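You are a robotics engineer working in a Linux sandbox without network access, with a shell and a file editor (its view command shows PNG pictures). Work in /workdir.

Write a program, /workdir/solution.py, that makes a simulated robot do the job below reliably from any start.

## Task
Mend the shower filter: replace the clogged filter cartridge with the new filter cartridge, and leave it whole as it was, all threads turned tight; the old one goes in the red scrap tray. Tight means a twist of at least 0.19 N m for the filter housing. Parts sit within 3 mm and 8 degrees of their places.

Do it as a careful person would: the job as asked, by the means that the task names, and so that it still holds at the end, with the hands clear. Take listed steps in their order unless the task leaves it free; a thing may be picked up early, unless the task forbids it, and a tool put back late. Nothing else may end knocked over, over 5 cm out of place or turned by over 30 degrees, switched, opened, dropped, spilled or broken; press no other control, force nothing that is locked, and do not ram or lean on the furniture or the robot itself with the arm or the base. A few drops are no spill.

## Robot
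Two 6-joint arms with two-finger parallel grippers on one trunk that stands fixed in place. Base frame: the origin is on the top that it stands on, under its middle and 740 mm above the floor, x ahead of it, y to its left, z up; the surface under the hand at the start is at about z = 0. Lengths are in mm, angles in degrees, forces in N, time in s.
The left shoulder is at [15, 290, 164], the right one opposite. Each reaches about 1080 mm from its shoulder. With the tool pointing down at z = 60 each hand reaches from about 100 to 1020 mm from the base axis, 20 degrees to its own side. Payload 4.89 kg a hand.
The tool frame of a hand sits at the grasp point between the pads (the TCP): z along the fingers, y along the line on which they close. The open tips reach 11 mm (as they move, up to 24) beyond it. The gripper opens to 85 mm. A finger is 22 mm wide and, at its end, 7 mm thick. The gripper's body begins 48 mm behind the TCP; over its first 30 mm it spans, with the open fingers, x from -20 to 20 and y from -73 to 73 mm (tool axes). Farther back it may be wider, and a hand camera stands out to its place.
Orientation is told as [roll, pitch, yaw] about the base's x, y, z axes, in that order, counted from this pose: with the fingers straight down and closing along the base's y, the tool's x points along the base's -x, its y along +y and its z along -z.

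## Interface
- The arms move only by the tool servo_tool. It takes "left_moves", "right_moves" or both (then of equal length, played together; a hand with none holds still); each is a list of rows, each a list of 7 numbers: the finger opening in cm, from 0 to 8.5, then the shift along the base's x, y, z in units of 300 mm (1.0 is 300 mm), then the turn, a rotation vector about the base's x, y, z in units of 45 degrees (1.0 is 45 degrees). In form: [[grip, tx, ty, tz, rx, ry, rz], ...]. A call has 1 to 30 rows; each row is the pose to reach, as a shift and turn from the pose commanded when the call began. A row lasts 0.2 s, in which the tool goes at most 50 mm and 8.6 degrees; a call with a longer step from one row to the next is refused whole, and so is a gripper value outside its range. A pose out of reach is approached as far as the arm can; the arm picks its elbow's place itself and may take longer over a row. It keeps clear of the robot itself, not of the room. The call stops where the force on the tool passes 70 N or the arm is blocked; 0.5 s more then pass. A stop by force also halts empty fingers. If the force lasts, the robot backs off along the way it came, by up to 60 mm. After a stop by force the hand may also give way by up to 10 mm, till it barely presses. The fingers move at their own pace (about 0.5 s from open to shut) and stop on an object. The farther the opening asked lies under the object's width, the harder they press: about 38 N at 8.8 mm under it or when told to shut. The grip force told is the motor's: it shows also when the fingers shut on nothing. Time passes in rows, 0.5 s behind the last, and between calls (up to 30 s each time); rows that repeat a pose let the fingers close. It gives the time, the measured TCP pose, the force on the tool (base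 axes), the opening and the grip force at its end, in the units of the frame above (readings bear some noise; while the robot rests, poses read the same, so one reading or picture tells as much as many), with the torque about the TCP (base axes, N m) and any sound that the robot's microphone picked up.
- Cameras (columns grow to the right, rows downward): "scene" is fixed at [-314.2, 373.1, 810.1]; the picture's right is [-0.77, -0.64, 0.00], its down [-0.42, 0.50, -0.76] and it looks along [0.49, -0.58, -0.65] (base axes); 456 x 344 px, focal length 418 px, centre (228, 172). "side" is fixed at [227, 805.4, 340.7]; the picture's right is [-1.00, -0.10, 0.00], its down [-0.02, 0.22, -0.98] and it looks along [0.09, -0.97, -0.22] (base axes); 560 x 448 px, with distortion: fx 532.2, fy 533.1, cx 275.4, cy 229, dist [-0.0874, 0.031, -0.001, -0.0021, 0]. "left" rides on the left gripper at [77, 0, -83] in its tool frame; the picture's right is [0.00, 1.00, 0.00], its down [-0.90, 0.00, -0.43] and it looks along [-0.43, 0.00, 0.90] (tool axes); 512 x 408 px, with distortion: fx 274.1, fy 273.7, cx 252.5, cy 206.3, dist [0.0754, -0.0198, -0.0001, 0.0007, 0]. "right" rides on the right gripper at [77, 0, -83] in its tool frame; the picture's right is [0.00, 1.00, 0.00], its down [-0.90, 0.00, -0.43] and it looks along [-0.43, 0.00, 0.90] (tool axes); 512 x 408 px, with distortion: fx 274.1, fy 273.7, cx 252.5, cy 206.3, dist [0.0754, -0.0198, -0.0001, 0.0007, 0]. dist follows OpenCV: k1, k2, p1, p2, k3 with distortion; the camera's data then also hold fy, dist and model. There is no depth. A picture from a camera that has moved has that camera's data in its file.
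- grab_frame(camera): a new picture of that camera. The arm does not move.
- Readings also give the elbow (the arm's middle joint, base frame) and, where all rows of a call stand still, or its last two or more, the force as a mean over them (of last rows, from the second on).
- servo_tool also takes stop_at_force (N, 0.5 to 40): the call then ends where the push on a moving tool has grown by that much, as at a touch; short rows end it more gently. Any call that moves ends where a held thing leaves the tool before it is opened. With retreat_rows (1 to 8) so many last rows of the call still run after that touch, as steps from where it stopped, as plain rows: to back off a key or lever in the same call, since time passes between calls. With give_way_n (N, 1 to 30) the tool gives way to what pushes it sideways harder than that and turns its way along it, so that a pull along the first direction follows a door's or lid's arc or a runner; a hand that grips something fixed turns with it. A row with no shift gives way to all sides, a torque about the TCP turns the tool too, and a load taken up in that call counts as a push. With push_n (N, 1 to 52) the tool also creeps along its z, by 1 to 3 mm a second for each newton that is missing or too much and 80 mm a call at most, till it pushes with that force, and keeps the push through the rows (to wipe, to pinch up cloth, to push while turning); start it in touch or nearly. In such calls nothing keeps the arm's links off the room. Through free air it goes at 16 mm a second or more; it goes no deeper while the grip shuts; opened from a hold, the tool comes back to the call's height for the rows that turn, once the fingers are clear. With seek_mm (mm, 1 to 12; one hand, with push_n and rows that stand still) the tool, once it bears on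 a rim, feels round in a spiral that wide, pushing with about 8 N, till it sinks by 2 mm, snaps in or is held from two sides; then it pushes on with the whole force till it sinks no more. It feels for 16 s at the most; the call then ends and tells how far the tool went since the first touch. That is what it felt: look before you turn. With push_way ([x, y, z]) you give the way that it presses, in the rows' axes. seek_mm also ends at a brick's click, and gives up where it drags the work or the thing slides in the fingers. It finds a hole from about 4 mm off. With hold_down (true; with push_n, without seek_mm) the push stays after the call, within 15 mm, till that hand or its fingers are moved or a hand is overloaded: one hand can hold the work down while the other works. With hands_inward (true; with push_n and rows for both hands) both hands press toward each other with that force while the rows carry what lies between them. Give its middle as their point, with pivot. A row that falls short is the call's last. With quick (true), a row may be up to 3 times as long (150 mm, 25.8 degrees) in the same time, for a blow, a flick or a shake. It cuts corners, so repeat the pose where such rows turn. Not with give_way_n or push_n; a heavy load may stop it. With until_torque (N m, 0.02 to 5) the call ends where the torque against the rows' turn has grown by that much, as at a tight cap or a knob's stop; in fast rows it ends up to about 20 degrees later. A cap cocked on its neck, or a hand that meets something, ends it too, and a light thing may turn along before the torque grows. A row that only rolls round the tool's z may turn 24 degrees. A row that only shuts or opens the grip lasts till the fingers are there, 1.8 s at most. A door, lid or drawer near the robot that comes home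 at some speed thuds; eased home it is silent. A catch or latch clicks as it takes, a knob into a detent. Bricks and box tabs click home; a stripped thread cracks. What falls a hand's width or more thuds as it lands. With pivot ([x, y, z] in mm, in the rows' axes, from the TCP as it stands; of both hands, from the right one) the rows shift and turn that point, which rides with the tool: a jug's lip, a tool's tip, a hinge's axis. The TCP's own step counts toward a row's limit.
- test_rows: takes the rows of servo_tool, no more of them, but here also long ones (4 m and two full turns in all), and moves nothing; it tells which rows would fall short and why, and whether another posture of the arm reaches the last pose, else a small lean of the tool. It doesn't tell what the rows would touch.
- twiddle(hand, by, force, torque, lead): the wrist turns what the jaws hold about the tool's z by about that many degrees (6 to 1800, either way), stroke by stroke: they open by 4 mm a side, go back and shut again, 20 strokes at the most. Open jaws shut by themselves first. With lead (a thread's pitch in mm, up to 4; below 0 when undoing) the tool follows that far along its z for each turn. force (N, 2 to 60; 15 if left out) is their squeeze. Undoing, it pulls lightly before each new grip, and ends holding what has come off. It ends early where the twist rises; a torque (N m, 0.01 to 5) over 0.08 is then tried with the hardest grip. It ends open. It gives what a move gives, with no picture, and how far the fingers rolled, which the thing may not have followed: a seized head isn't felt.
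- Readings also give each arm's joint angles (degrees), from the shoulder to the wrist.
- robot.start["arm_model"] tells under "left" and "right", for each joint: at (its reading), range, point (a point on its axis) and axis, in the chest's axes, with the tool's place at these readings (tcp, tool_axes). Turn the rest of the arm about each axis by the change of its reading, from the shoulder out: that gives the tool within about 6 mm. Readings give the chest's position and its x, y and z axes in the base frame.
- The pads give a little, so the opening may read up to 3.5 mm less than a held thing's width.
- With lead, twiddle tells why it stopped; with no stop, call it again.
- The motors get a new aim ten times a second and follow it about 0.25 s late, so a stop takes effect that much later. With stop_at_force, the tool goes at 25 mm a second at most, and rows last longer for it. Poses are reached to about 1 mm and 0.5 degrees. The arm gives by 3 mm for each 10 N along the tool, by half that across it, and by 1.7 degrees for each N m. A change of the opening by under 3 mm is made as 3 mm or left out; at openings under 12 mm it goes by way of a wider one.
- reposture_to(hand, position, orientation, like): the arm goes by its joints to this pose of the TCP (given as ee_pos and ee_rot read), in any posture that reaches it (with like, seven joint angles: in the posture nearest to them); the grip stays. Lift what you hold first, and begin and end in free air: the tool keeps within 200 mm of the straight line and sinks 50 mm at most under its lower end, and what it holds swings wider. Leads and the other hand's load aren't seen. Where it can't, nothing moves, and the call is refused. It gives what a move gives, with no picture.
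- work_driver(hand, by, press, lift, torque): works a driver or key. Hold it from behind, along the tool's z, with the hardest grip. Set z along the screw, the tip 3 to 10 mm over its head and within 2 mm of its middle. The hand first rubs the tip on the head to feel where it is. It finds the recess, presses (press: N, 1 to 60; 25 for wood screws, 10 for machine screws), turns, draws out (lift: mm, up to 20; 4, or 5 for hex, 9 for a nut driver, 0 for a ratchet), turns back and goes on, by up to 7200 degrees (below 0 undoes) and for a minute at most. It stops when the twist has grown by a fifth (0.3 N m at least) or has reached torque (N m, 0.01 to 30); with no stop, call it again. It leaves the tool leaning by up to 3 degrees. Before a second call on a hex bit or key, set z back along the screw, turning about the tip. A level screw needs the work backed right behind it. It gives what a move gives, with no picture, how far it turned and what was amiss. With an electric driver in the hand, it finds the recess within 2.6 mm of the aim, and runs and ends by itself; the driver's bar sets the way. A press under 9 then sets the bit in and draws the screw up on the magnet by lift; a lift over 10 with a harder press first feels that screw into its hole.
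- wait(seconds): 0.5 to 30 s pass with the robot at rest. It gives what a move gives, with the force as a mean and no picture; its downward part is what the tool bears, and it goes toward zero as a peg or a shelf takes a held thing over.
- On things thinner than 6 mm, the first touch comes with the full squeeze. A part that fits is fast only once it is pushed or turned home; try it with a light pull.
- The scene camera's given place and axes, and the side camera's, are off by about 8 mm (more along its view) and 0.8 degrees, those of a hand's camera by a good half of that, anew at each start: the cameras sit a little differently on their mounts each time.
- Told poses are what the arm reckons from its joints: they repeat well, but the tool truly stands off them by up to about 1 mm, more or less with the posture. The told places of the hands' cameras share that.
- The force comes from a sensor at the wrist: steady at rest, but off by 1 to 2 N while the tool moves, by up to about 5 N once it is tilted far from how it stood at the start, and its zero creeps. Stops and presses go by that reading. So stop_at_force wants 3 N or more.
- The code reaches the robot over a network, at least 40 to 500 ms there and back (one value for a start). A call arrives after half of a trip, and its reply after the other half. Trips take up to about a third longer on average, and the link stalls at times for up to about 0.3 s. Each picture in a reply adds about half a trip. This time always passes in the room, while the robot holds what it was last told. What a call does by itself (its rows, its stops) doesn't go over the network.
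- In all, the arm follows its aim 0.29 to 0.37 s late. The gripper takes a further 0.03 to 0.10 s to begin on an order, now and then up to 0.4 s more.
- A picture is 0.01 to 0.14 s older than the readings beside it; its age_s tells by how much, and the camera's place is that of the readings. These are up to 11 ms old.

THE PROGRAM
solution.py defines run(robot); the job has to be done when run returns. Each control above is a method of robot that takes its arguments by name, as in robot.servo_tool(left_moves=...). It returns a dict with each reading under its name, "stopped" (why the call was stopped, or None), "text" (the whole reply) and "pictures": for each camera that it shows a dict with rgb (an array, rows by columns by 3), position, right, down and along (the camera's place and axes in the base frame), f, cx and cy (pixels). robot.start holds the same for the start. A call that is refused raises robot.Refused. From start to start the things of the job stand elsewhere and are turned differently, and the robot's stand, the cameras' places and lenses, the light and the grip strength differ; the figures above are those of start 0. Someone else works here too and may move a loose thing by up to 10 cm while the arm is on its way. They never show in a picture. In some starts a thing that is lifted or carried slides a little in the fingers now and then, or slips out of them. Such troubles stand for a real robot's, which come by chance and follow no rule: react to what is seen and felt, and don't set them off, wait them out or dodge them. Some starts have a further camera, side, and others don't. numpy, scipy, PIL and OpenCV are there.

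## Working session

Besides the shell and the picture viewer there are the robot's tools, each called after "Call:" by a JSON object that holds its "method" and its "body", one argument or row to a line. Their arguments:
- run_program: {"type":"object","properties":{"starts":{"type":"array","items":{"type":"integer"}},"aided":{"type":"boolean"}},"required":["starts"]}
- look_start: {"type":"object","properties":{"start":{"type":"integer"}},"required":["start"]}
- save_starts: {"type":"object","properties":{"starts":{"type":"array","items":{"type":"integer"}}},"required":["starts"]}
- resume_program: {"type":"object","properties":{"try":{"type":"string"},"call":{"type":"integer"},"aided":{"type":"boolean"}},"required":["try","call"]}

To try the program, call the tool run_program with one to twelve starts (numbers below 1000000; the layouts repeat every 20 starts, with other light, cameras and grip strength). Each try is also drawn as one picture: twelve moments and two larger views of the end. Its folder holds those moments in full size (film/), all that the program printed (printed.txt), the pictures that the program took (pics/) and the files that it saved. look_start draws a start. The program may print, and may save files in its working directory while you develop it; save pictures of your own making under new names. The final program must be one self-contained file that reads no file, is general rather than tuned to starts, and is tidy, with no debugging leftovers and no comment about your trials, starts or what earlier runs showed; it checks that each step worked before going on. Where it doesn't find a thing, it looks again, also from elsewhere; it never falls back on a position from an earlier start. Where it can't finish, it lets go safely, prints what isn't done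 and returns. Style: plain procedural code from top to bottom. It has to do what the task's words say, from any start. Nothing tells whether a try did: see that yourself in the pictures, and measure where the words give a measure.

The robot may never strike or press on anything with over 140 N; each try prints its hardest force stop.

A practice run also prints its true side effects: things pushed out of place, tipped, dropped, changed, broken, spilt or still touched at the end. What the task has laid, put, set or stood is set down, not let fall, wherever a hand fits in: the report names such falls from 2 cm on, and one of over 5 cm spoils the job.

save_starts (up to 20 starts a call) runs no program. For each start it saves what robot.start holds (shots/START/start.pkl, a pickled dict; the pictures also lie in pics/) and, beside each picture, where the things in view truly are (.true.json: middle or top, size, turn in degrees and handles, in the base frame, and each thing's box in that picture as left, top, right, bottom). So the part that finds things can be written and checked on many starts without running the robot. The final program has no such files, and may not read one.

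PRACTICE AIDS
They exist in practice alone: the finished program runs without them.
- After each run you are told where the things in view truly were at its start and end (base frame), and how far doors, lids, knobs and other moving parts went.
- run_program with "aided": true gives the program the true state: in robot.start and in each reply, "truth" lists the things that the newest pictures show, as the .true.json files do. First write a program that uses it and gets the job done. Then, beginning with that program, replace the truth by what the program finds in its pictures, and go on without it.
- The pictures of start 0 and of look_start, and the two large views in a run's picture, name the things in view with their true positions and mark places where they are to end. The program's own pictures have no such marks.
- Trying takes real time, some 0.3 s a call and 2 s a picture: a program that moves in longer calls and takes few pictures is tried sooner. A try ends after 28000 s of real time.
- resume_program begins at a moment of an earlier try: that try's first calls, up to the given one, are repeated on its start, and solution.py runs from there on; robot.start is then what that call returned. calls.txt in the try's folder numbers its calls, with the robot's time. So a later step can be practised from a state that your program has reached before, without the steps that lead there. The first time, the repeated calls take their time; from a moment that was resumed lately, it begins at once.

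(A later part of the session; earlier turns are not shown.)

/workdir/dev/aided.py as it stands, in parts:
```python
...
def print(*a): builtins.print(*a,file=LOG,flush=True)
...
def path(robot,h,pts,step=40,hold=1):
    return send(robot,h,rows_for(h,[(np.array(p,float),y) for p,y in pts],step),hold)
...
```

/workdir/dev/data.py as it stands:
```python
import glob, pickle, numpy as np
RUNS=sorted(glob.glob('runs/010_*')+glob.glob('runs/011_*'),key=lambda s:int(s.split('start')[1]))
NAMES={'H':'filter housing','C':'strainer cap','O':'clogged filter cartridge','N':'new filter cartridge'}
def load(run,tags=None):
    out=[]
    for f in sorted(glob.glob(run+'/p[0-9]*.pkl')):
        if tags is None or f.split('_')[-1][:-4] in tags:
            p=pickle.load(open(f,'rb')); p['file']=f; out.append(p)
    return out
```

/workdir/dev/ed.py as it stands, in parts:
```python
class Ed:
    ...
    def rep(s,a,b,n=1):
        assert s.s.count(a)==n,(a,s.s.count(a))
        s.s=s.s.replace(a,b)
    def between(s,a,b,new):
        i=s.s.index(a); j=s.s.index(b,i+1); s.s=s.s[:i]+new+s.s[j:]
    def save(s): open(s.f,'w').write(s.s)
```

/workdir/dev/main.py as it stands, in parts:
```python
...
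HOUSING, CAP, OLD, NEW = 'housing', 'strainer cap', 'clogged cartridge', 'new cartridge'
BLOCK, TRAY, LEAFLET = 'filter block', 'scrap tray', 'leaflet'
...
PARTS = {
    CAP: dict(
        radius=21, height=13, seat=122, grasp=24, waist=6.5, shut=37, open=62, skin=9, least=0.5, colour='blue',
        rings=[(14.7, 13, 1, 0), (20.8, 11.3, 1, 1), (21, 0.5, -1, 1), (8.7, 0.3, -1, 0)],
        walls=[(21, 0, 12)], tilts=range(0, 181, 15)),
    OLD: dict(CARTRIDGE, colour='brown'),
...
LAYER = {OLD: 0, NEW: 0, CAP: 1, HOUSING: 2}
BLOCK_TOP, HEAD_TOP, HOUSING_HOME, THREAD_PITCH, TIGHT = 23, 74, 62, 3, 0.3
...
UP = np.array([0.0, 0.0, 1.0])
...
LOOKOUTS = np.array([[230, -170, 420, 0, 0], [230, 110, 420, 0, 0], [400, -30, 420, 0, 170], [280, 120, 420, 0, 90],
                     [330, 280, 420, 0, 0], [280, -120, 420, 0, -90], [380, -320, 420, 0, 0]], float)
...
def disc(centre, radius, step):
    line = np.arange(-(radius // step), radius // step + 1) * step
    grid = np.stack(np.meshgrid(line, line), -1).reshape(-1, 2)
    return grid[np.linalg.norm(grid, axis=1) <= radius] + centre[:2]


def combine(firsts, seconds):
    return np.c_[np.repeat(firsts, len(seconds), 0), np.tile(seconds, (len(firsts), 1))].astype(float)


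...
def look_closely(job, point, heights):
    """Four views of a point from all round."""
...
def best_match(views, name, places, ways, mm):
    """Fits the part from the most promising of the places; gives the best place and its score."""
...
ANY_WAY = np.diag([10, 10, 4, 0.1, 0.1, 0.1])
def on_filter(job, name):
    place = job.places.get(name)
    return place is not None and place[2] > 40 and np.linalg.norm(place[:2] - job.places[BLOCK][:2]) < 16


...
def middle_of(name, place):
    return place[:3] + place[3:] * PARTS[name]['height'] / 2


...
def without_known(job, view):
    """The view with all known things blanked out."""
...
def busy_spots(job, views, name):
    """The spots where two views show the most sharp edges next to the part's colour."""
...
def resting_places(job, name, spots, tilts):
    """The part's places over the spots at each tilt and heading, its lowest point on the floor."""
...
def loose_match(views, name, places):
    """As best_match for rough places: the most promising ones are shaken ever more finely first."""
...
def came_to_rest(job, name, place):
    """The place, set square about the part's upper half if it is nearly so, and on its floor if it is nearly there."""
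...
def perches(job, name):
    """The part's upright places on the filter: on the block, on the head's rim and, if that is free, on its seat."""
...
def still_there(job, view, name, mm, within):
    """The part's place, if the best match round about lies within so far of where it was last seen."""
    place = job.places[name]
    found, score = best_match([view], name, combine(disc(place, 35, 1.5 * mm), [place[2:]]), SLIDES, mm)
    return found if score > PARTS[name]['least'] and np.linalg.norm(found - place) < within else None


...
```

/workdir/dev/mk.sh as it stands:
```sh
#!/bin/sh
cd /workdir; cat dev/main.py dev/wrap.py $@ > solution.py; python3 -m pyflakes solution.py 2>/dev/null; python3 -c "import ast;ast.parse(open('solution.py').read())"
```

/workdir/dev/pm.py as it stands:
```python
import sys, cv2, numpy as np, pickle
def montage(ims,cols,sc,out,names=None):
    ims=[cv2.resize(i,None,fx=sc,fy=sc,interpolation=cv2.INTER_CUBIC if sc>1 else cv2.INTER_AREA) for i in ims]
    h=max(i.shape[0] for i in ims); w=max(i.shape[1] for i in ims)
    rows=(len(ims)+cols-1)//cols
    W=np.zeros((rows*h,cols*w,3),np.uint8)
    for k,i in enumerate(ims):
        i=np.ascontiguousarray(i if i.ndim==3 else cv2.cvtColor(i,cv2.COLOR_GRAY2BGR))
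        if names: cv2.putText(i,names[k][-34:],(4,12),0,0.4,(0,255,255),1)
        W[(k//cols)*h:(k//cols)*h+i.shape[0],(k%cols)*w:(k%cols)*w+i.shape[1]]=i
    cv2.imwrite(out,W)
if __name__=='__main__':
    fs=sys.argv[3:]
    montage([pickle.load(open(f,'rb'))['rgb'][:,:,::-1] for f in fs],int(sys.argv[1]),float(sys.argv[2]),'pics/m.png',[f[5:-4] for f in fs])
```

```bash
cd /workdir && sed -n 800,1120p dev/main.py; cat dev/t29.py; cat dev/off.py; cat dev/ed.py
```

```text
    for _ in range(2):
        place = still_there(job, look(job), name, 1, 12)
        if place is None:
            del job.places[name]
            return False
        pose[:2] += place[:2] - job.places[name][:2]
        job.places[name] = place
        if here(job)[2] > pose[2] + 50:
            move(job, raised(pose, 50), step=20)
        if not move(job, pose, pose, step=5, stop_at_force=8):
            return False
    return close_on(job, name, pitch)


def close_on(job, name, pitch=0):
    opening = job.grip['right']
    jaws(job, PARTS[name]['shut'])
    if not gripping(job):
        jaws(job, opening)
        return False
    job.hold = SimpleNamespace(name=name, lie=lie_in_hand(here(job), job.places.pop(name)), pitch=pitch)
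    job.done.discard(name)
    job.turned[name] -= here(job)[4]
    return True


def open_up(job):
    """Lets go where the hand is."""
    name = job.hold.name
    if gripping(job):
        job.places[name] = held_place(here(job), job.hold.lie)
    job.turned[name] += here(job)[4]
    job.hold = None
    jaws(job, PARTS[name]['open'])


def slid_places(pose, place, slides):
    """The held part's place after each slide: sunk, tipped between the pads, and shifted along the tool's x and y."""
    tool = tool_of(pose)
    pad = pose[:3] + tool.apply([0, 0, 10])
    turns = Rot.from_rotvec(slides[:, 1:2] * tool.apply([0, 1, 0]), degrees=True)
    shifts = tool.apply(np.pad(slides[:, 2:], ((0, 0), (0, 1)))) - slides[:, :1] * UP
    return np.c_[pad + shifts + turns.apply(place[:3] - pad), turns.apply(place[3:])]


def check_lie(job, view):
    """Sees whether the part has sunk or tipped between the fingers, and believes so only on clear evidence."""
    pose, hold = here(job), job.hold
    slides = combine(combine(np.c_[0:15], np.c_[-18:19]), disc(np.zeros(2), 1.2, 0.8))
    places = slid_places(pose, held_place(pose, hold.lie), slides)
    fits = scores([view], hold.name, places, 0.5) - np.abs(slides) @ [0.003, 0.003, 0.02, 0]
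    if fits.max() > max(PARTS[hold.name]['least'], fits[np.abs(slides[:, :2]).max(1) <= 1].max() + 0.05):
        lie = lie_in_hand(pose, places[fits.argmax()])
        hold.pitch -= wrapped(lie[2] - hold.lie[2])
        hold.lie = lie


def put_pose(job, spot, yaw):
    """The hand's pose that has the held part resting on the spot."""
    part, pose = PARTS[job.hold.name], np.array([0, 0, 0, job.hold.pitch, yaw], float)
    place = held_place(pose, job.hold.lie)
    half = abs(place[5]) * part['height'] / 2 + np.hypot(*place[3:5]) * part['radius']
    pose[:3] = spot + half * UP - middle_of(job.hold.name, place)
    return pose


def free_spots(job):
    """Roomy spots on the table near the filter, the best first."""
    spots = combine(combine(np.c_[110:500:15], np.c_[-330:331:15]), [[0]])
    room = np.minimum(gaps(job, spots + 10 * UP), 80) - 1000 * floor_under(job, spots)
    room -= 0.1 * np.linalg.norm(spots[:, :2] - job.places[BLOCK][:2], axis=1)
    room -= 1000 * (np.abs(np.linalg.norm(spots[:, :2] - ARM_BASE * [1, -1], axis=1) - 490) > 210)
    best = []
    while len(best) < 6:
        best.append(spots[room.argmax()])
        room -= 1000 * (np.linalg.norm(spots - best[-1], axis=1) < 60)
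    return best


def plan_put(job, where):
    """The spot for the held part and the hand's yaw there, or None."""
    name, skip = job.hold.name, []
    if where == FILTER:
        spots, skip = [np.r_[job.places[BLOCK][:2], PARTS[name]['seat']]], [n for n in PARTS if on_filter(job, n)]
    else:
        spots = [np.r_[job.places[TRAY][:2], TRAY_FLOOR]] if where == TRAY else free_spots(job)
    as_it_was = where == FILTER and name != NEW
    yaws = np.arange(0, 360, 15) + (-job.turned[name] if as_it_was else here(job)[4])
    options = [(spot, yaw, 8 * rank + as_it_was * abs(wrapped(yaw + job.turned[name])) * 2)
               for rank, spot in enumerate(spots) for yaw in bearing(spot) + wrapped(yaws - bearing(spot))]
    poses = np.array([off_the_floor(put_pose(job, spot, yaw), spot[2], 42) for spot, yaw, _ in options])
    feet, axes = np.split(np.array([held_place(pose, job.hold.lie) for pose in poses]), 2, 1)
    next_hand = feet + axes * (PARTS[name]['height'] + 60) + 50 * UP
    cramped = np.maximum(450 - np.linalg.norm(next_hand[:, :2] - ARM_BASE * [1, -1], axis=1), 0) * (axes[:, 2] < 0.5)
    costs = [option[2] for option in options] + 0.5 * cramped - np.minimum(gaps(job, next_hand), 80)
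    best = choose(job, poses, costs, (PARTS[name]['open'], job.grip['right']), skip)
    return None if best is None else options[best][:2]


def lower(job, pose):
    """Sinks to the pose or to the first touch; gives how far above the pose the hand has stopped."""
    if move(job, raised(pose, 10), step=5, stop_at_force=4):
        move(job, raised(pose, -5), step=2.5, stop_at_force=4)
    return here(job)[2] - pose[2]


def put(job, where):
    """Carries the held part to the filter, the tray or a free spot and sets it down; False if it isn't set there."""
    name, plan = job.hold.name, plan_put(job, where)
    if plan is None:
        return False
    spot, yaw = plan
    beside = put_pose(job, spot, yaw)
    if where == FILTER:
        beside[:3] += 60 * level(yaw + 90) * np.sign(level(yaw + 90) @ (here(job)[:3] - spot))
    if not (travel_over(job, beside) and gripping(job)):
        return False
    view = look(job)
    check_lie(job, view)
    if where == TRAY and find_again(job, [view], TRAY) and np.linalg.norm(job.places[TRAY][:2] - spot[:2]) > 12:
        return False
    pose = off_the_floor(put_pose(job, spot, yaw), spot[2], 42) if where != FILTER else put_pose(job, spot, yaw)
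    if not travel_over(job, pose):
        return False
    high = lower(job, pose)
    if where == FILTER and gripping(job):
        spin(job, 0, 8, push_n=8, give_way_n=1)
        if here(job)[2] - pose[2] > 3 and gripping(job):
            spin(job, 0, 3, push_n=8, seek_mm=4)
        high = here(job)[2] - pose[2]
    if high > 12 or not gripping(job):
        return False
    open_up(job)
    return inspect(job, name, where)


def inspect(job, name, where):
    """Draws the open hand up and sees, from two heights, whether the part rests as it should."""
    views = [look(job)]
    move(job, raised(here(job), HOVER), step=20)
    views.append(look(job))
    place = job.places[name]
    places = combine(disc(place, 4.5, 1.5), [place[2:] + [dz, 0, 0, 0] for dz in np.arange(-12, 4, 1.5)])
    if name == CAP:
        places = np.r_[places, flipped(CAP, places)]
    place, score = best_match(views, name, places, ANY_WAY, 1)
    if score < PARTS[name]['least']:
        del job.places[name]
        return False
    job.places[name] = came_to_rest(job, name, place)
    if where == FILTER:
        off = job.places[name][:3] - np.r_[job.places[BLOCK][:2], PARTS[name]['seat']]
        return np.hypot(*off[:2]) < 2.7 and off[2] < 2.2 and place[5] > np.cos(np.radians(5.5))
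    return True


def arrived(job, name, where):
    if name not in job.places:
        return False
    if where == TABLE:
        return not on_filter(job, name)
    in_tray = floor_under(job, middle_of(name, job.places[name])) > 0
    return name in job.done and (in_tray if where == TRAY else on_filter(job, name))


def transfer(job, name, where):
    """Brings the part to the filter, to the tray or off the filter, finding it anew after any mishap."""
    for _ in range(TRIES):
        if arrived(job, name, where):
            return
        if where == FILTER and not all(arrived(job, low, FILTER) for low in (NEW, CAP) if LAYER[low] < LAYER[name]):
            return
        if name in job.places and (where != TRAY or TRAY in job.places) and take(job, name):
            straight = abs(job.hold.pitch) + abs(job.hold.lie[2]) < 25
            there = TABLE if where == FILTER and not straight else where
            if put(job, there) and there != TABLE:
                job.done.add(name)
            set_down_anywhere(job)
        look_round(job)
    if not arrived(job, name, where):
        raise Stuck(f'the {name} could not be moved' if name in job.places else f'the {name} was not found')


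def set_down_anywhere(job):
    """Frees the hand if it still holds a part."""
    for _ in range(3):
        if job.hold and gripping(job) and not put(job, TABLE) and job.hold and gripping(job):
            look_round(job)
    if job.hold:
        if gripping(job):
            lower(job, np.r_[here(job)[:2], 25, here(job)[3:]])
        open_up(job)


# ---------------------------------------------------------------- the thread

def reach_round_housing(job, yaw):
    pose = np.r_[job.places[BLOCK][:2], job.places[HOUSING][2] + PARTS[HOUSING]['grasp'], 0, yaw]
    jaws(job, 85)
    if np.linalg.norm(here(job)[:3] - pose[:3]) > 10 and not travel(job, raised(pose, 45)):
        return False
    return move(job, pose, pose, step=5, stop_at_force=8)


def unscrew(job):
    """Turns the housing stroke by stroke till a light pull lifts it; it is then in the hand."""
    if not reach_round_housing(job, bearing(job.places[BLOCK]) - 150):
        return False
    for _ in range(8):
        if not close_on(job, HOUSING):
            return False
        turned = spin(job, 300, 15, push_n=4, push_way=[0, 0, 1])
        if turned and move(job, raised(here(job), 6), step=2, stop_at_force=6) and gripping(job):
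            job.hold.lie = np.array([0, PARTS[HOUSING]['grasp'], 0.0])
            return True
        open_up(job)
        if not turned:
            return False
        spin(job, -300, 13)
    raise Stuck('the housing does not come off')


def screw_home(job):
    """Runs the housing down its thread, slowly at the end, and turns it tight; False if it isn't home and tight."""
    yaw, tight = bearing(job.places[BLOCK]) + 150, False
    to_go = 360 * (min(job.places[HOUSING][2], PARTS[HOUSING]['seat']) - HOUSING_HOME) / THREAD_PITCH
    if not reach_round_housing(job, yaw):
        return False
    for _ in range(7):
        zero = job.reading['right_moment'][2]
        if not close_on(job, HOUSING):
            return False
        if to_go > 400:
            runs = spin(job, -300, 20, push_n=4, until_torque=0.2)
        else:
            runs = all(spin(job, -100, 30, push_n=4, until_torque=0.15) for _ in range(3))
        for _ in range(0 if runs else 12):
            if not tight:
                spin(job, -2, 2)
                tight = job.reading['right_moment'][2] - zero > TIGHT
        to_go -= yaw - here(job)[4]
        open_up(job)
        if tight:
            break
        spin(job, yaw - here(job)[4], 15)
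        move(job, np.r_[job.places[BLOCK][:2], here(job)[2], 0, yaw])
    return inspect(job, HOUSING, FILTER) and tight and job.places[HOUSING][2] < HOUSING_HOME + 2


# ---------------------------------------------------------------- the job

def assemble(job):
    """Stacks the parts on the head; a part that is knocked off on the way is put on again first."""
    for _ in range(3):
        for name in (NEW, CAP, HOUSING):
            if not arrived(job, name, FILTER):
                for above in (HOUSING, CAP):
                    if LAYER[above] > LAYER[name] and on_filter(job, above):
                        transfer(job, above, TABLE)
                transfer(job, name, FILTER)
        if arrived(job, HOUSING, FILTER) and screw_home(job):
            return
        job.done.discard(HOUSING)
        look_round(job)
    raise Stuck('the housing is not home and tight')


def run(robot):
    job = SimpleNamespace(robot=robot, reading=robot.start, grip={'left': 85, 'right': 85}, mount=np.zeros(6),
                          table_colour=None, places={}, hold=None, done=set(), turned=dict.fromkeys(PARTS, 0))
    steps = ['unscrew the housing', 'take off the strainer cap', 'put the clogged cartridge in the tray',
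             'fit the new cartridge, the cap and the housing']
    try:
        park_left_arm(job)
        survey(job)
        for name, where in ((HOUSING, TABLE), (CAP, TABLE), (OLD, TRAY)):
            transfer(job, name, where)
            steps.pop(0)
        assemble(job)
        steps = ['see that the clogged cartridge is still in the tray']
        look_round(job)
        transfer(job, OLD, TRAY)
        print('The filter is mended and tight, and the clogged cartridge is in the tray.')
    except (Stuck, robot.Refused) as reason:
        print(f'Stopped: {reason}. Not done: {"; ".join(steps)}.')
        set_down_anywhere(job)
        jaws(job, 85)
        move(job, np.r_[here(job)[:2], LOOKOUTS[0, 2], here(job)[3:]])
"""perch scores on lookout triples: for parts elsewhere (false) and perched (true)"""
from off import *
import os,re
half=int(sys.argv[1]); k=0
for run in sorted(glob.glob('runs/028_*')+glob.glob('runs/021_*')):
    fs=sorted(glob.glob(run+'/p*_lookround.pkl'),key=lambda s:int(re.search(r'/p(\d+)_',s)[1])); num=lambda s:int(re.search(r'/p(\d+)_',s)[1])
    seen=0
    for a,b,c in zip(fs,fs[1:],fs[2:]):
        if num(c)-num(a)!=2: continue
        p=pickle.load(open(c,'rb'))
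        if abs(p['tcp'][0]-400)>3 or p['tcp'][2]<400: continue
        seen+=1
        if seen>3: break
        k+=1
        if k%2!=half: continue
        rs=[restore(f) for f in (a,b,c)]; job=rs[-1][0]; vs=[r[1] for r in rs]; out=[]; full=dict(job.places)
        for n in M.PARTS:
            job.places={x:y for x,y in full.items() if x!=n}
            pl,s=M.best_match(vs,n,M.perches(job,n),M.ANY_WAY/4,1.5); t=p['truth'].get(TN[n])
            e=np.linalg.norm(M.middle_of(n,pl)-t['centre']) if t else -1
            out.append(f"{n[:3]} {s:.2f} e{e:.0f}"+(' !!' if s>0.45 and e>5 else ''))
        print(c[5:],*out,sep=' | ',flush=True)
"""Offline helpers: views from pickled pictures, through main.py's own code."""
import sys, pickle, glob, time, numpy as np, cv2
sys.path.insert(0,'/workdir/dev')
from types import SimpleNamespace
import main as M
from data import *
from pm import montage
from scipy.spatial.transform import Rotation as Rot
np.set_printoptions(precision=1,suppress=True,linewidth=200)
TN={M.HOUSING:'filter housing',M.CAP:'strainer cap',M.OLD:'clogged filter cartridge',M.NEW:'new filter cartridge'}
def newjob():
    return SimpleNamespace(robot=None,reading=None,grip={'left':85,'right':85},mount=np.zeros(6),table_colour=None,places={},hold=None,done=set(),turned=dict.fromkeys(M.PARTS,0))
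def view_of(job,p):
    rot=p['rot']
    rd=p.get('reading') or {'right_ee_pos':p['tcp'],'right_ee_rot':rot,'right_opening':p['opening'],'right_joint angles':[0,0,0,0,0,0,-rot[2]]}
    job.robot=SimpleNamespace(wait=lambda seconds:rd,grab_frame=lambda camera:{'pictures':{'right':p}})
    v=M.look(job); v['rgb']=p['rgb']; v['p']=p
    return v
def draw(job,view,things,sc=1.5):
    im=np.clip(view['img']*job.table_colour,0,255).astype(np.uint8)[:,:,::-1]
    im=np.ascontiguousarray(cv2.resize(im,None,fx=sc,fy=sc,interpolation=cv2.INTER_CUBIC))
    cols=[(0,255,0),(0,255,255),(255,0,255),(255,255,0),(0,0,255),(255,0,0),(255,255,255)]
    for k,(n,pl) in enumerate(things):
        if pl is None: continue
        uv=M.trace(view,n,np.array(pl,float)[None])[0][0]
        for u in uv:
            if np.abs(u).max()<3000: cv2.circle(im,(int(round((u[0]+.5)*sc-.5)),int(round((u[1]+.5)*sc-.5))),1,cols[k%7],-1)
    return im
def restore(f):
    """job and view as they were when a wrapped run took this picture"""
    p=pickle.load(open(glob.glob(f+'*')[0],'rb')); job=newjob()
    job.mount=p['mount']; job.places=dict(p['places']); job.table_colour=p['table']
    job.hold=p['hold'] and SimpleNamespace(**p['hold'])
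    return job,view_of(job,p)
def true_place(p,name):
    t=p['truth'][TN[name]]; return np.r_[np.array(t['centre'])-[0,0,M.PARTS[name]['height']/2],0,0,1]
class Ed:
    def __init__(s,f='/workdir/dev/main.py'): s.f=f; s.s=open(f).read()
    def rep(s,a,b,n=1):
        assert s.s.count(a)==n,(a,s.s.count(a))
        s.s=s.s.replace(a,b)
    def between(s,a,b,new):
        i=s.s.index(a); j=s.s.index(b,i+1); s.s=s.s[:i]+new+s.s[j:]
    def save(s): open(s.f,'w').write(s.s)
```

```bash
cd /workdir && diff dev/main_v4.py dev/main.py; cat dev/wrap.py; cat dev/inj_slip.py; cat dev/resume.py; cat dev/sum.py
```

```text
28c28
<         rings=[(14.7, 13, 1, 0), (20.8, 11.3, 1, 1), (21, 0.5, -1, 1)],
---
>         rings=[(14.7, 13, 1, 0), (20.8, 11.3, 1, 1), (21, 0.5, -1, 1), (8.7, 0.3, -1, 0)],
33c33
<         radius=29, height=96, seat=71, grasp=76, waist=58, shut=44, open=76, skin=80, least=0.33, colour='any',
---
>         radius=29, height=96, seat=71, grasp=76, waist=58, shut=44, open=76, skin=7, least=0.33, colour='not red',
47c47
< HOUSING_HOME, THREAD_PITCH, TIGHT = 62, 3, 0.3
---
> BLOCK_TOP, HEAD_TOP, HOUSING_HOME, THREAD_PITCH, TIGHT = 23, 74, 62, 3, 0.3
56c56
< HOVER, TRIES = 85, 8
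---
> HOVER, TRIES = 85, 12
202,203c202,203
<             prisms.append((outside(place, (45, 72), points), z - 24))
<             prisms.append((np.linalg.norm(points[..., :2] - place[:2], axis=-1) - 34, z - 74))
---
>             prisms.append((outside(place, (45, 72), points), z - BLOCK_TOP))
>             prisms.append((np.linalg.norm(points[..., :2] - place[:2], axis=-1) - 34, z - HEAD_TOP))
231,234c231,236
< def choose(job, poses, costs, opening, skip):
<     """The index of the cheapest pose that has room and that the arm reaches from above, or None."""
<     middles, radii = hand_balls(poses, opening)
<     room = np.minimum((gaps(job, middles, skip) - radii).min(1), (middles[..., 2] - radii)[:, 6:].min(1) + 10)
---
> def choose(job, poses, costs, openings, skip):
>     """The index of the cheapest pose that has room at all openings and that the arm reaches from above, or None."""
>     room = np.inf
>     for middles, radii in (hand_balls(poses, opening) for opening in openings):
>         room = np.minimum(room, (gaps(job, middles, skip) - radii).min(1))
>         room = np.minimum(room, (middles[..., 2] - radii)[:, 6:].min(1) + 10)
331,332c333,335
<     masks = {'any': g > 0, 'blue': warm < -0.18, 'grey': np.abs(warm) < 0.14,
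<              'brown': (warm > 0.17) & (yellow > 0.25 * warm), 'red': (warm > 0.25) & (yellow < 0.2 * warm)}
---
>     red = (warm > 0.25) & (yellow < 0.2 * warm)
>     masks = {'red': red, 'not red': ~red, 'blue': warm < -0.18, 'grey': np.abs(warm) < 0.14,
>              'brown': (warm > 0.17) & (yellow > 0.25 * warm)}
486a490,494
> def flipped(name, places):
>     """The places with the part's ends swapped, its body staying where it is."""
>     return np.c_[places[:, :3] + 0.9 * PARTS[name]['height'] * places[:, 3:], -places[:, 3:]]
> 
> 
545c553,555
<         feet, axes = np.split(places[:keep, None], 2, -1)
---
>         best = places[:10]
>         places = np.r_[places[:keep], flipped(name, best[(name == CAP) | (np.abs(best[:, 5]) < 0.6)])]
>         feet, axes = np.split(places[:, None], 2, -1)
564,570c574,587
< def search(job, views, name):
<     """Looks for a part on the filter, then among the things not yet known, and from close by if it has fallen over."""
<     part, score = PARTS[name], 0
<     hidden = any(on_filter(job, other) for other in PARTS if LAYER[other] >= LAYER[name])
<     if not hidden and not (name == HOUSING and CAP in job.places):
<         stacked = combine(disc(job.places[BLOCK], 6, 3), [np.r_[part['seat'] + dz, UP] for dz in range(-9, 27, 3)])
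<         place, score = best_match(views, name, stacked, ANY_WAY / 4, 1.5)
---
> def perches(job, name):
>     """The part's upright places on the filter: on the block, on the head's rim and, if that is free, on its seat."""
>     levels = [(80, BLOCK_TOP)]
>     if not any(on_filter(job, other) for other in PARTS if LAYER[other] >= LAYER[name]):
>         levels.append((24, HEAD_TOP))
>         if name != HOUSING or CAP not in job.places:
>             levels += [(6, PARTS[name]['seat'] + dz) for dz in range(-9, 27, 3)]
>     return np.concatenate([combine(disc(job.places[BLOCK], radius, 3), [np.r_[z, UP]]) for radius, z in levels])
> 
> 
> def search(job, views, name, checked):
>     """Looks for a part on the filter, then among the things not yet known, and from close by if in doubt."""
>     part = PARTS[name]
>     place, score = best_match(views, name, perches(job, name), ANY_WAY / 4, 1.5)
572a590,592
>         spots = busy_spots(job, views, name)
>         for middle in checked:
>             spots = spots[np.linalg.norm(spots - middle[:2], axis=1) > 30]
574,575c594,595
<         place, score = loose_match(views, name, resting_places(job, name, busy_spots(job, views, name), tilts))
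<         if score > 0.2 and (score < 0.6 or abs(place[5]) < 0.995):
---
>         place, score = loose_match(views, name, resting_places(job, name, spots, tilts))
>         if score > 0.15 and (score < 0.6 or abs(place[5]) < 0.995):
576a597
>             checked.append(middle)
596c617
<     """Looks for a flat thing round its last place, or everywhere if it has none; False if it isn't seen."""
---
>     """Looks for a flat thing round its last place and, given enough views, everywhere; False if it isn't seen."""
598c619,620
<     if last is None:
---
>     place = None if last is None else find_flat(views, name, last, 115, last[2] + np.arange(-32, 33, 8))
>     if place is None and len(views) > 2:
600,601d621
<     else:
<         place = find_flat(views, name, last, 115, last[2] + np.arange(-32, 33, 8))
609c629
<     views, found = list(views), {job.hold.name} if job.hold else set()
---
>     views, found, checked = list(views), {job.hold.name} if job.hold else set(), {name: [] for name in PARTS}
621c641
<                 if search(job, views, name):
---
>                 if search(job, views, name, checked[name]):
666c686
<             if len(views) > 2 and name not in job.places:
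---
>             if name not in job.places:
728c748
<         best = choose(job, options[:, :5], options[:, 6], opening, skip)
---
>         best = choose(job, options[:, :5], options[:, 6], (opening, 2 * part['radius']), skip)
743c763
<     best = choose(job, poses, 0, 30, [name]) if abs(place[5]) < 0.5 and room.max() > radius + 5 else None
---
>     best = choose(job, poses, 0, [30], [name]) if abs(place[5]) < 0.5 and room.max() > radius + 5 else None
875c895
<     best = choose(job, poses, costs, PARTS[name]['open'], skip)
---
>     best = choose(job, poses, costs, (PARTS[name]['open'], job.grip['right']), skip)
923,924c943,944
<     if name == CAP and place[5] > 0.9:
<         places = np.r_[places, np.c_[places[:, :3] + places[:, 3:] * PARTS[CAP]['height'], -places[:, 3:]]]
---
>     if name == CAP:
>         places = np.r_[places, flipped(CAP, places)]


# ================================================================ dev wrapper
import pickle as _pk, time as _time, traceback as _tb, functools as _ft
_LOG=open('log.txt','w'); _S=SimpleNamespace(n=0,depth=0,truth={},job=None,clock=0,calls=0,stack=[],reading=None,count={})
np.set_printoptions(precision=1,suppress=True,linewidth=200)
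_TN={HOUSING:'filter housing',CAP:'strainer cap',OLD:'clogged filter cartridge',NEW:'new filter cartridge'}
def _log(*a): print(f'{_S.clock:6.1f} c{_S.calls:<3d}'+'  '*_S.depth,*a,file=_LOG,flush=True)
def _fmt(v):
    if isinstance(v,np.ndarray): return np.array2string(v,precision=2 if v.size==6 else 1,suppress_small=True) if v.size<8 else f'arr{v.shape}'
    if isinstance(v,(float,np.floating)): return f'{v:.2f}'
    if isinstance(v,SimpleNamespace): return ''
    if isinstance(v,dict): return 'view' if 'img' in v else '{'+', '.join(f'{k}:{_fmt(x)}' for k,x in v.items())+'}'
    if isinstance(v,(list,tuple)): return f'{len(v)}v' if len(v) and isinstance(v[0],dict) else '('+', '.join(_fmt(x) for x in v)+')'
    return str(v)
class _Proxy:
    def __init__(s,robot): s._r=robot; s.start=robot.start; s.Refused=robot.Refused
    def __getattr__(s,name):
        f=getattr(s._r,name)
        def call(**k):
            r=f(**k); _S.calls+=1
            if 'clock' in r: _S.clock=r['clock']; _S.reading={a:b for a,b in r.items() if a not in('pictures','truth')}
            if r.get('stopped'): _log('STOP',name,{a:b for a,b in k.items() if 'moves' not in a},r['stopped'][:110],r.get('right_ee_pos'),r.get('right_wrist_force'),r.get('right_moment'))
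            if name!='test_rows' and any(w in r.get('text','') for w in('sound','hear','crack','thud','click')): _log('SOUND',[l for l in r['text'].split('\n') if any(w in l for w in('sound','hear','crack','thud','click'))])
            if _S.stack[-1:]==['screw_home'] and len(k.get('right_moves',[]))==2 and k['right_moves'][1][6]: _log('creep',r['right_ee_rot'][2],r['right_moment'][2])
            if name=='grab_frame':
                now={t['name']:t for t in r.get('truth') or []}; _S.truth.update(now); _S.now=now
                p=dict(r['pictures']['right']); rd=_S.reading; _S.n+=1; j=_S.job
                p.update(truth=dict(_S.truth),now=now,tcp=rd['right_ee_pos'],rot=rd['right_ee_rot'],opening=rd['right_opening'],reading=rd,tag=_S.stack[-1] if _S.stack else '',
                         mount=j.mount,places=dict(j.places),hold=j.hold and dict(vars(j.hold)),table=j.table_colour)
                _pk.dump(p,open(f"p{_S.n:02d}_{p['tag'].replace('_','')}.pkl",'wb')); _log('pic',_S.n,np.array(rd['right_ee_pos']),rd['right_ee_rot'])
            return r
        return call
def _err(name,place):
    t=_S.truth.get(_TN.get(name))
    if place is None or t is None: return ''
    return f"err {middle_of(name,place)-t['centre']} tilt {np.degrees(np.arccos(np.clip(place[5],-1,1))):.0f}/{t.get('tilt')}"+('' if _TN[name] in _S.now else ' (old truth)')
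def _wrap(name,enter=True,extra=None):
    f=globals()[name]
    @_ft.wraps(f)
    def g(*a,**k):
        if a and isinstance(a[0],SimpleNamespace): _S.job=a[0]
        args=' '.join(_fmt(x) for x in a)+(' '+str(k) if k else '')
        _S.count[name]=_S.count.get(name,0)+1
        if name in _BEFORE: _BEFORE[name](*a)
        if enter: _log('>',name,args); _S.depth+=1; _S.stack.append(name)
        t=_time.process_time()
        try: r=f(*a,**k)
        finally:
            if enter: _S.depth-=1; _S.stack.pop()
        t=_time.process_time()-t
        _log('<' if enter else '=',name,'' if enter else args,'->',_fmt(r),extra(r,*a) if extra else '',f'cpu {t:.1f}' if t>1 else '')
        if name in _AFTER: _AFTER[name](r,*a)
        return r
    globals()[name]=g
_BEFORE={}; _AFTER={}
def _state(r,job,*a): 
    d=job.reading; return f"at {here(job)} op {d['right_opening']} gf {d['right_grasp_force']} F {d['right_wrist_force']} M {d['right_moment'][2]}"
def _places(r,job,*a): return '; '.join(f'{n[:7]} {_fmt(p[:3])} {_err(n,p)}' for n,p in job.places.items())
for _n in 'roll_clear make_room transfer take put unscrew screw_home assemble set_down_anywhere inspect'.split(): _wrap(_n)
for _n in 'survey look_round'.split(): _wrap(_n,extra=_places)
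_wrap('check_lie',False,extra=lambda r,j,v:_fmt(j.hold.lie)+_err(j.hold.name,held_place(here(j),j.hold.lie))+f' pitch {j.hold.pitch:.1f}')
_wrap('calibrate',False,lambda r,j,*a:_fmt(j.mount)+_err(HOUSING,j.places[HOUSING]))
_wrap('best_match',False,lambda r,v,n,*a:_err(n,r[0]))
_wrap('loose_match',False,lambda r,v,n,*a:_err(n,r[0]))
for _n in 'find_flat plan_grasp plan_put'.split(): _wrap(_n,False)
for _n in 'close_on lower open_up'.split(): _wrap(_n,False,_state)
_run=run
def run(robot):
    _S.truth.update({t['name']:t for t in robot.start.get('truth') or []})
    try: _run(_Proxy(robot))
    except Exception: _log(_tb.format_exc()); print(_tb.format_exc()[-600:])
    _log('end')
import os as _os
_rng=np.random.default_rng(int.from_bytes(_os.urandom(4),'little'))
_ALL=[(HOUSING,True),(CAP,True),(OLD,True),(NEW,False),(CAP,False),(HOUSING,False)]
_SLIPS={_ALL[i] for i in _rng.choice(6,2,replace=False)}
_travel_over=travel_over
def travel_over(job,goal):
    if job.hold and _S.stack[-1:]==['put']:
        key=(job.hold.name,bool(np.linalg.norm(here(job)[:2]-job.places[BLOCK][:2])<10))
        if key in _SLIPS:
            _SLIPS.remove(key); up,over=crossing(job,here(job),goal); t=_rng.uniform(0,1)**2
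            move(job,up,step=20); move(job,up+(over-up)*t,step=30); _log('INJECT slip',key,round(t,2),here(job))
            g=job.grip['right']; jaws(job,g+24); move(job,raised(here(job),30)); jaws(job,g); return False
    return _travel_over(job,goal)
"""usage: resume.py RUN PIC [done names by first letter: o n s h] -> dev/inj_resume.py"""
import sys,glob,pickle
run,n=sys.argv[1],int(sys.argv[2]); done=sys.argv[3] if len(sys.argv)>3 else ''
p=pickle.load(open(glob.glob(f'{run}/p{n:02d}_*.pkl')[0],'rb'))
open('/workdir/dev/inj_resume.py','w').write(f'''
def park_left_arm(job): pass
def survey(job):
    _S.job=job; job.reading=job.robot.wait(seconds=0.5); job.grip['right']={round(p['opening'])}
    job.mount=np.array({p['mount'].tolist()}); job.table_colour=np.array({p['table'].tolist()},np.float32)
    job.places={{k:np.array(v) for k,v in { {k:v.tolist() for k,v in p['places'].items()} }.items()}}
    job.done={{dict(o=OLD,n=NEW,s=CAP,h=HOUSING)[c] for c in {done!r}}}
    look_round(job)
    if {'n' in done}: assemble(job); raise Stuck('resumed run done')
''')
import sys,re,glob
# one line per take/put with anything unusual
for pat in sys.argv[1:]:
  for run in sorted(glob.glob(pat),key=lambda s:int(s.split('start')[1])):
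    L=open(run+'/log.txt').read().split('\n'); out=[]
    for l in L:
        t=re.sub(r'\s+',' ',l)
        if 'Traceback' in t or 'Error' in t or 'INJECT' in t or 'SOUND' in t: out.append(t[:110])
        if 'STOP' in t and not re.search(r"stop_at_force': [46]\}|until_torque",t): out.append(t[:170])
        if re.search(r'< (take|put|screw_home|inspect) -> False',t): out.append(t[:60])
        if '> take' in t: out.append('T:'+t.split('take')[1].strip()[:3])
        m=re.search(r'= plan_grasp .*, (-?[\d.]+)\)',t)
        if m and float(m[1]): out.append('slant '+m[1])
        m=re.search(r'= lower .*-> (-?[\d.]+)',t)
        if m and abs(float(m[1]))>2: out.append('high '+m[1])
        m=re.search(r'= check_lie .*None (\[.*?\])err (\[.*?\]) tilt (\S+)',t)
        if m:
            v=[float(x) for x in m[1][1:-1].split()]; e=[float(x) for x in m[2][1:-1].split()]
            if max(map(abs,e))>2 or abs(v[0])>1.5: out.append(f'lie {m[1]} err {m[2]} {m[3]}')
        m=re.search(r"loose_match \dv (\w+).*\], (-?[\d.]+)\) (err.*tilt \S+)",t)
        if m: out.append(f'search {m[1]} {m[2]} {m[3]}')
        m=re.search(r'= calibrate \d+v 2v .*(err \[.*?\])',t)
        if m: out.append('cal '+m[1])
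        m=re.search(r"until_torque.*\[.*, (-?[\d.]+)\]$",t)
        if m: out.append('tq '+m[1])
    print(run,L[-2].split()[0],'s:',' | '.join(out)); print()
```

```bash
cd /workdir && python3 - <<'E'
import sys; sys.path.insert(0,'dev')
from ed import Ed
e=Ed()
e.between('def perches(job, name):','def still_there(','''def room_on_head(job, name):
    return not any(on_filter(job, other) for other in PARTS if LAYER[other] >= LAYER[name])


def search(job, views, name, checked):
    """Looks for a part on its seat, then among the things not yet known, and from close by if in doubt."""
    part, score = PARTS[name], 0
    if room_on_head(job, name) and not (name == HOUSING and CAP in job.places):
        stacked = combine(disc(job.places[BLOCK], 6, 3), [np.r_[part['seat'] + dz, UP] for dz in range(-9, 27, 3)])
        place, score = best_match(views, name, stacked, ANY_WAY / 4, 1.5)
    if score < 0.56:
        views = [without_known(job, view) for view in views]
        spots = busy_spots(job, views, name)
        for middle in checked:
            spots = spots[np.linalg.norm(spots - middle[:2], axis=1) > 30]
        tilts = [tilt for tilt in part['tilts'] if tilt % 90 == 0]
        place, score = loose_match(views, name, resting_places(job, name, spots, tilts))
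        if score > 0.15 and (score < 0.6 or abs(place[5]) < 0.995):
            middle = middle_of(name, place)
            checked.append(middle)
            views = [without_known(job, view) for view in look_closely(job, middle, [200] * 4)]
            place, score = loose_match(views, name, resting_places(job, name, disc(middle, 45, 5), part['tilts']))
    if score > part['least']:
        job.places[name] = came_to_rest(job, name, place)
    return name in job.places


def search_ledges(job, views, name):
    """Looks for a part that stands on the block's top or on the head's rim."""
    spots = disc(job.places[BLOCK], 80, 3)
    out = np.linalg.norm(spots - job.places[BLOCK][:2], axis=1)
    places = np.r_[combine(spots[out > PARTS[name]['radius'] + 27], [np.r_[BLOCK_TOP, UP]]),
                   combine(spots[(out < 24) & room_on_head(job, name)], [np.r_[HEAD_TOP, UP]])]
    place, score = best_match(views, name, places, ANY_WAY / 4, 1.5)
    if score > 0.6:
        job.places[name] = came_to_rest(job, name, place)


''')
e.rep('''                if search(job, views, name, checked[name]):
                    found.add(name)
''','''                if search(job, views, name, checked[name]):
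                    found.add(name)
                elif len(views) == len(LOOKOUTS):
                    search_ledges(job, views, name)
''')
e.save()
E
for r in 71 74; do echo == $r; grep -n "INJECT\|> look_round" runs/028_start$r/log.txt | head -8; done; grep -n "INJECT\|> look_round\|> take" runs/028_start76/log.txt | head -20
python3 - <<'E'
import pickle,glob,numpy as np
for r in (71,74):
    f=sorted(glob.glob(f'/workdir/runs/028_start{r}/p*_lookround.pkl'))[-1]
    p=pickle.load(open(f,'rb')); t=p['truth']['clogged filter cartridge']; print(f,t, np.array(t['centre'])[:2]-p['places']['filter block'][:2])
E
```

```text
== 71
16:  73.4 c42    > look_round  3v
53: 143.1 c77    > look_round 
73: 175.3 c103     INJECT slip ('strainer cap', True) 0.7 [ 267.3 -160.8  179.3    0.2  -21.1]
79: 179.6 c107   > look_round 
103: 220.2 c138     INJECT slip ('clogged cartridge', True) 0.05 [350.  -65.6 190.1   0.  165.4]
108: 224.5 c142   > look_round 
136: 300.1 c177   > look_round 
164: 383.3 c212   > look_round 
== 74
16:  75.0 c43    > look_round  3v
53: 142.8 c78    > look_round 
75: 180.5 c108     INJECT slip ('strainer cap', False) 0.68 [ 109.8 -136.2  159.7    0.  -105.3]
81: 184.8 c112   > look_round 
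105: 227.7 c143     INJECT slip ('clogged cartridge', True) 0.35 [216.6 -80.4 189.7  -0.1 164.7]
110: 232.0 c147   > look_round 
168: 490.7 c283   > look_round 
208: 644.3 c359   > look_round 
16:  92.5 c42    > look_round  3v
24:  92.5 c42    > take  housing
53: 175.4 c77    > look_round 
63: 195.6 c87    > take  strainer cap
73: 221.2 c103     INJECT slip ('strainer cap', True) 0.34 [ 304.4 -134.9  179.8    0.4    5.2]
79: 227.1 c107   > look_round 
93: 252.8 c122   > take  clogged cartridge
103: 282.9 c138     INJECT slip ('clogged cartridge', True) 0.7 [248.   48.2 189.7  -0.2 164.6]
109: 288.9 c142   > look_round 
127: 356.3 c177   > take  clogged cartridge
156: 426.4 c210   > look_round 
175: 489.9 c245   > take  clogged cartridge
204: 550.5 c278   > look_round 
223: 614.2 c313   > take  clogged cartridge
252: 676.7 c346   > look_round 
271: 744.2 c381   > take  clogged cartridge
300: 803.4 c414   > look_round 
313: 840.8 c434   > take  clogged cartridge
342: 899.8 c467   > look_round 
361: 963.3 c502   > take  clogged cartridge
/workdir/runs/028_start71/p77_lookround.pkl {'name': 'clogged filter cartridge', 'centre': [351.0, -66.0, 114.0], 'size': [42.0, 42.0, 80.0], 'yaw': -96.0, 'tilt': 0, 'foot_top_z': [74.0, 154.0]} [-4.01758095 13.61957054]
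/workdir/runs/028_start74/p99_lookround.pkl {'name': 'clogged filter cartridge', 'centre': [217.0, -81.0, 66.0], 'size': [42.0, 42.0, 80.0], 'yaw': -99.0, 'tilt': 0, 'foot_top_z': [26.0, 106.0]} [-37.87702086  48.73476867]
```

```bash
cd /workdir && sed -n 103,112p runs/028_start71/log.txt | cut -c1-200; sed -n 105,114p runs/028_start74/log.txt | cut -c1-200;  sed -n 103,130p runs/028_start76/log.txt | cut -c1-300; tail -n +139 runs/028_start71/calls.txt | head -6 | cut -c1-200
```

```text
 220.2 c138     INJECT slip ('clogged cartridge', True) 0.05 [350.  -65.6 190.1   0.  165.4]
 223.3 c141   < put  -> False  
 223.3 c141   > set_down_anywhere 
 224.5 c142     = open_up  -> None at [349.9 -66.  219.9  -0.1 165.4] op 66.3 gf 0.1 F [0.6, 0.2, 0.4] M -0.03 
 224.5 c142   < set_down_anywhere  -> None  
 224.5 c142   > look_round 
 232.8 c147     pic 22 [ 229.2 -169.8  419.9] [0.2, 0.3, 0.1]
 238.0 c152     pic 23 [230.4 109.8 420.7] [0.0, -0.1, -0.4]
 238.0 c152     = find_flat 2v scrap tray [262.5 192.5 -75. ] 115 arr(9,) -> [262.5 192.5 -75. ]  
 238.0 c152     = best_match 1v strainer cap arr(757, 6) arr(2, 6) 1.50 -> ([ 266.75 -160.2     0.      0.      0.      1.  ], 0.94) err [-0.2 -0.2  0.5] tilt 0/0 
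 227.7 c143     INJECT slip ('clogged cartridge', True) 0.35 [216.6 -80.4 189.7  -0.1 164.7]
 230.9 c146   < put  -> False  
 230.9 c146   > set_down_anywhere 
 232.0 c147     = open_up  -> None at [216.1 -80.6 220.   -0.1 164.7] op 66.3 gf 0.1 F [0.5, -0.1, -0.2] M 0.0 
 232.0 c147   < set_down_anywhere  -> None  
 232.0 c147   > look_round 
 240.1 c152     pic 23 [ 229.8 -170.2  419.9] [0.2, 0.1, 0.1]
 245.2 c157     pic 24 [230.9 109.7 420.3] [0.0, 0.1, -0.4]
 245.2 c157     = find_flat 2v scrap tray [145.  10.  85.] 115 arr(9,) -> [145.  10.  85.]  
 245.2 c157     = best_match 1v strainer cap arr(757, 6) arr(2, 6) 1.50 -> ([ 110.28 -136.36    0.      0.      0.      1.  ], 0.95) err [-0.7 -0.4  0.5] tilt 0/0 
 282.9 c138     INJECT slip ('clogged cartridge', True) 0.7 [248.   48.2 189.7  -0.2 164.6]
 284.4 c139     SOUND ['heard: thud']
 287.3 c141   < put  -> False  
 287.3 c141   > set_down_anywhere 
 288.9 c142     = open_up  -> None at [248.   48.  219.4  -0.3 164.6] op 66.5 gf 0.0 F [0.0, -0.1, -0.3] M 0.01 
 288.9 c142   < set_down_anywhere  -> None  
 288.9 c142   > look_round 
 298.6 c147     pic 22 [ 229.7 -170.1  420. ] [0.1, -0.2, 0.0]
 306.1 c152     pic 23 [230.3 110.2 420.7] [0.2, 0.3, 0.0]
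 306.1 c152     = find_flat 2v scrap tray [222.5 102.5 -48. ] 115 arr(9,) -> [222.5 102.5 -50. ]  
 306.1 c152     = best_match 1v strainer cap arr(757, 6) arr(2, 6) 1.50 -> ([ 313.47 -224.81   13.      0.      0.     -1.  ], 0.94) err [-1.5  0.2  0.5] tilt 180/180 
 306.1 c152     = best_match 1v new cartridge arr(757, 6) arr(2, 6) 1.50 -> ([ 216.11 -174.73    0.      0.      0.      1.  ], 0.95) err [-0.9  0.3  0. ] tilt 0/0 
 306.1 c152     = best_match 1v housing arr(757, 6) arr(2, 6) 1.50 -> ([169.69 -75.51   0.     0.     0.     1.  ], 0.75) err [-0.3 -0.5  0. ] tilt 0/0 
 317.6 c157     pic 24 [399.3 -30.  420.6] [0.3, 0.0, 170.0]
 317.6 c157     = best_match 3v clogged cartridge arr(156, 6) arr(6, 6) 1.50 -> ([304.83 -78.8   64.35  -0.04   0.01   1.  ], 0.06) err [  98.3 -156.3   79.3] tilt 2/90 
 317.6 c157     = best_match 3v clogged cartridge arr(20, 6) arr(6, 6) 0.50 -> ([230.76  47.59  24.95  -0.67   0.74   0.  ], 0.70) err [-1.1 -0.8  0.1] tilt 90/90 
 317.6 c157     = loose_match 3v clogged cartridge arr(6999, 6) -> ([230.76  47.59  24.95  -0.67   0.74   0.  ], 0.70) err [-1.1 -0.8  0.1] tilt 90/90 cpu 3.8
 330.6 c162     pic 25 [161.4  66.4 199.7] [-0.1, -0.2, -166.1]
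 339.1 c167     pic 26 [193.2 120.7 199.8] [-0.1, -0.3, 103.9]
 347.6 c172     pic 27 [247.1  88.1 200.2] [0.1, 0.0, 14.0]
 356.3 c177     pic 28 [215.1  32.7 200.5] [-0.2, 0.1, -75.8]
 356.3 c177     = best_match 4v clogged cartridge arr(20, 6) arr(6, 6) 0.50 -> ([231.04  47.71  24.26  -0.68   0.74   0.01], 0.84) err [-1.1 -0.9 -0.4] tilt 90/90 cpu 1.1
 356.3 c177     = loose_match 4v clogged cartridge arr(28743, 6) -> ([231.04  47.71  24.26  -0.68   0.74   0.01], 0.84) err [-1.1 -0.9 -0.4] tilt 90/90 cpu 9.4
 356.3 c177   < look_round  -> None filter  [304.6 -80.2   0.1] ; leaflet [ 379. -112.    5.] ; scrap t [222.5 102.5 -50. ] ; new car [ 217.4 -174.9    0. ] err [0.4 0.1 0. ] tilt 0/0; housing [170.  -75.7   0. ] err [ 0.  -0.7  0. ] tilt 0/0; straine [ 314.6 -225.2   13. ] err [-0.4 -0.2  0.5] tilt
 356.3 c177   > take  clogged cartridge
 356.3 c178     = plan_grasp  clogged cartridge -> ([199.9  81.5  36.6   0.4 -47.4], 66, 0.00)  
 375.6 c184     pic 29 [200.3  81.7 121.4] [-0.1, 0.3, -47.1]
 375.6 c184     = best_match 1v clogged cartridge arr(1709, 6) arr(2, 6) 1 -> ([231.56  48.25  24.26  -0.68   0.74   0.01], 0.84) err [-0.5 -0.3 -0.4] tilt 90/90 
139 221.3 s servo_tool
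140 222.2 s servo_tool
141 223.3 s servo_tool
142 224.5 s servo_tool
143 225.4 s servo_tool
144 230.7 s servo_tool
```

```bash
cd /workdir && python3 dev/resume.py runs/028_start71 22 && sh dev/mk.sh dev/inj_resume.py && python3 -c "import ast;ast.parse(open('solution.py').read())"
```

```text
(no output)
```

Call:
{"method": "resume_program", "body": {
  "try": "028_start71",
  "call": 142,
  "aided": true
}}

```text
start 71: the program ran to its end; ended at 595 s after 235 calls; force stops 0; side effects: none; picture: runs/029_start71/film.png
truly, at the start (base frame, mm): new filter cartridge middle [361.0, -240.0, 40.0], turned 120.0 degrees; strainer cap middle [355.0, -80.0, 128.0], turned -90.0 degrees; filter housing middle [355.0, -80.0, 110.0], turned -90.0 degrees; clogged filter cartridge middle [355.0, -80.0, 90.0], turned -90.0 degrees; scrap top [263.0, 190.0, 4.0], turned -75.0 degrees; leaflet middle [603.0, -47.0, 133.0], turned -78.0 degrees; red scrap tray middle [263.0, 190.0, 15.0], turned -75.0 degrees
truly, at the end (base frame, mm): new filter cartridge middle [355.0, -79.0, 90.0], turned 120.0 degrees; strainer cap middle [355.0, -80.0, 128.0], turned -111.0 degrees; filter housing middle [355.0, -80.0, 110.0], turned -10.0 degrees; clogged filter cartridge middle [261.0, 191.0, 44.0], turned -96.0 degrees; scrap top [263.0, 190.0, 4.0], turned -75.0 degrees; red scrap tray middle [263.0, 190.0, 15.0], turned -75.0 degrees
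The filter is mended and tight, and the clogged cartridge is in the tray.
```

```bash
cd /workdir && python3 dev/sum.py 'runs/029*' | cut -c1-1800; python3 dev/resume.py runs/028_start74 23 && sh dev/mk.sh dev/inj_resume.py
```

```text
runs/029_start71 595.3 s: search clogged 0.14 err [ 60.2 -36.8 -87.4] tilt 96/0 | search clogged 0.08 err [ 57.4 4.6 -90.8] tilt 91/0 | search clogged 0.09 err [ 58.4 1.4 -96.5] tilt 88/0 | search clogged 0.13 err [ 49.7 -2. -95.8] tilt 93/0 | search clogged 0.15 err [ 59.1 45.1 -96.4] tilt 93/0 | T:clo | lie [-0.8 76.4 -0.3] err [ 1.3 0.7 -2.5] 0/1 | T:new | T:str | T:hou | tq -0.21
```

Call:
{"method": "resume_program", "body": {
  "try": "028_start74",
  "call": 147,
  "aided": true
}}

```text
start 74: the program ran to its end; ended at 673 s after 277 calls; force stops 0; side effects: none; picture: runs/030_start74/film.png
truly, at the start (base frame, mm): new filter cartridge middle [147.0, -218.0, 40.0], turned -174.0 degrees; strainer cap middle [255.0, -130.0, 128.0], turned -90.0 degrees; filter housing middle [255.0, -130.0, 110.0], turned -90.0 degrees; clogged filter cartridge middle [255.0, -130.0, 90.0], turned -90.0 degrees; scrap top [144.0, 9.0, 4.0], turned -95.0 degrees; leaflet middle [467.0, -114.0, 133.0], turned -78.0 degrees
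truly, at the end (base frame, mm): new filter cartridge middle [255.0, -130.0, 90.0], turned -174.0 degrees; strainer cap middle [255.0, -130.0, 128.0], turned 165.0 degrees; filter housing middle [255.0, -130.0, 110.0], turned 19.0 degrees; clogged filter cartridge middle [145.0, 9.0, 44.0], turned 96.0 degrees; scrap top [144.0, 9.0, 4.0], turned -95.0 degrees; red scrap tray middle [144.0, 9.0, 15.0], turned -95.0 degrees
The filter is mended and tight, and the clogged cartridge is in the tray.
```

```bash
cd /workdir && python3 dev/sum.py 'runs/030*' | cut -c1-2500; python3 dev/resume.py runs/028_start76 22 && sh dev/mk.sh dev/inj_resume.py
```

```text
runs/030_start74 672.4 s: search clogged 0.23 err [-20.8 -6.9 -28.8] tilt 6/0 | search clogged 0.29 err [ -5. 1.7 -21. ] tilt 3/0 | search clogged 0.10 err [ -7. 23.6 -43.9] tilt 83/0 | search clogged 0.08 err [ -4.3 21.1 -47.7] tilt 95/0 | search clogged 0.16 err [-43.1 -13.8 -43.4] tilt 99/0 | search clogged 0.22 err [ 1.8 2.5 -32.7] tilt 114/0 | search clogged 0.15 err [-26.1 27. -47. ] tilt 90/0 | T:clo | T:new | T:str | T:hou | tq -0.18
```

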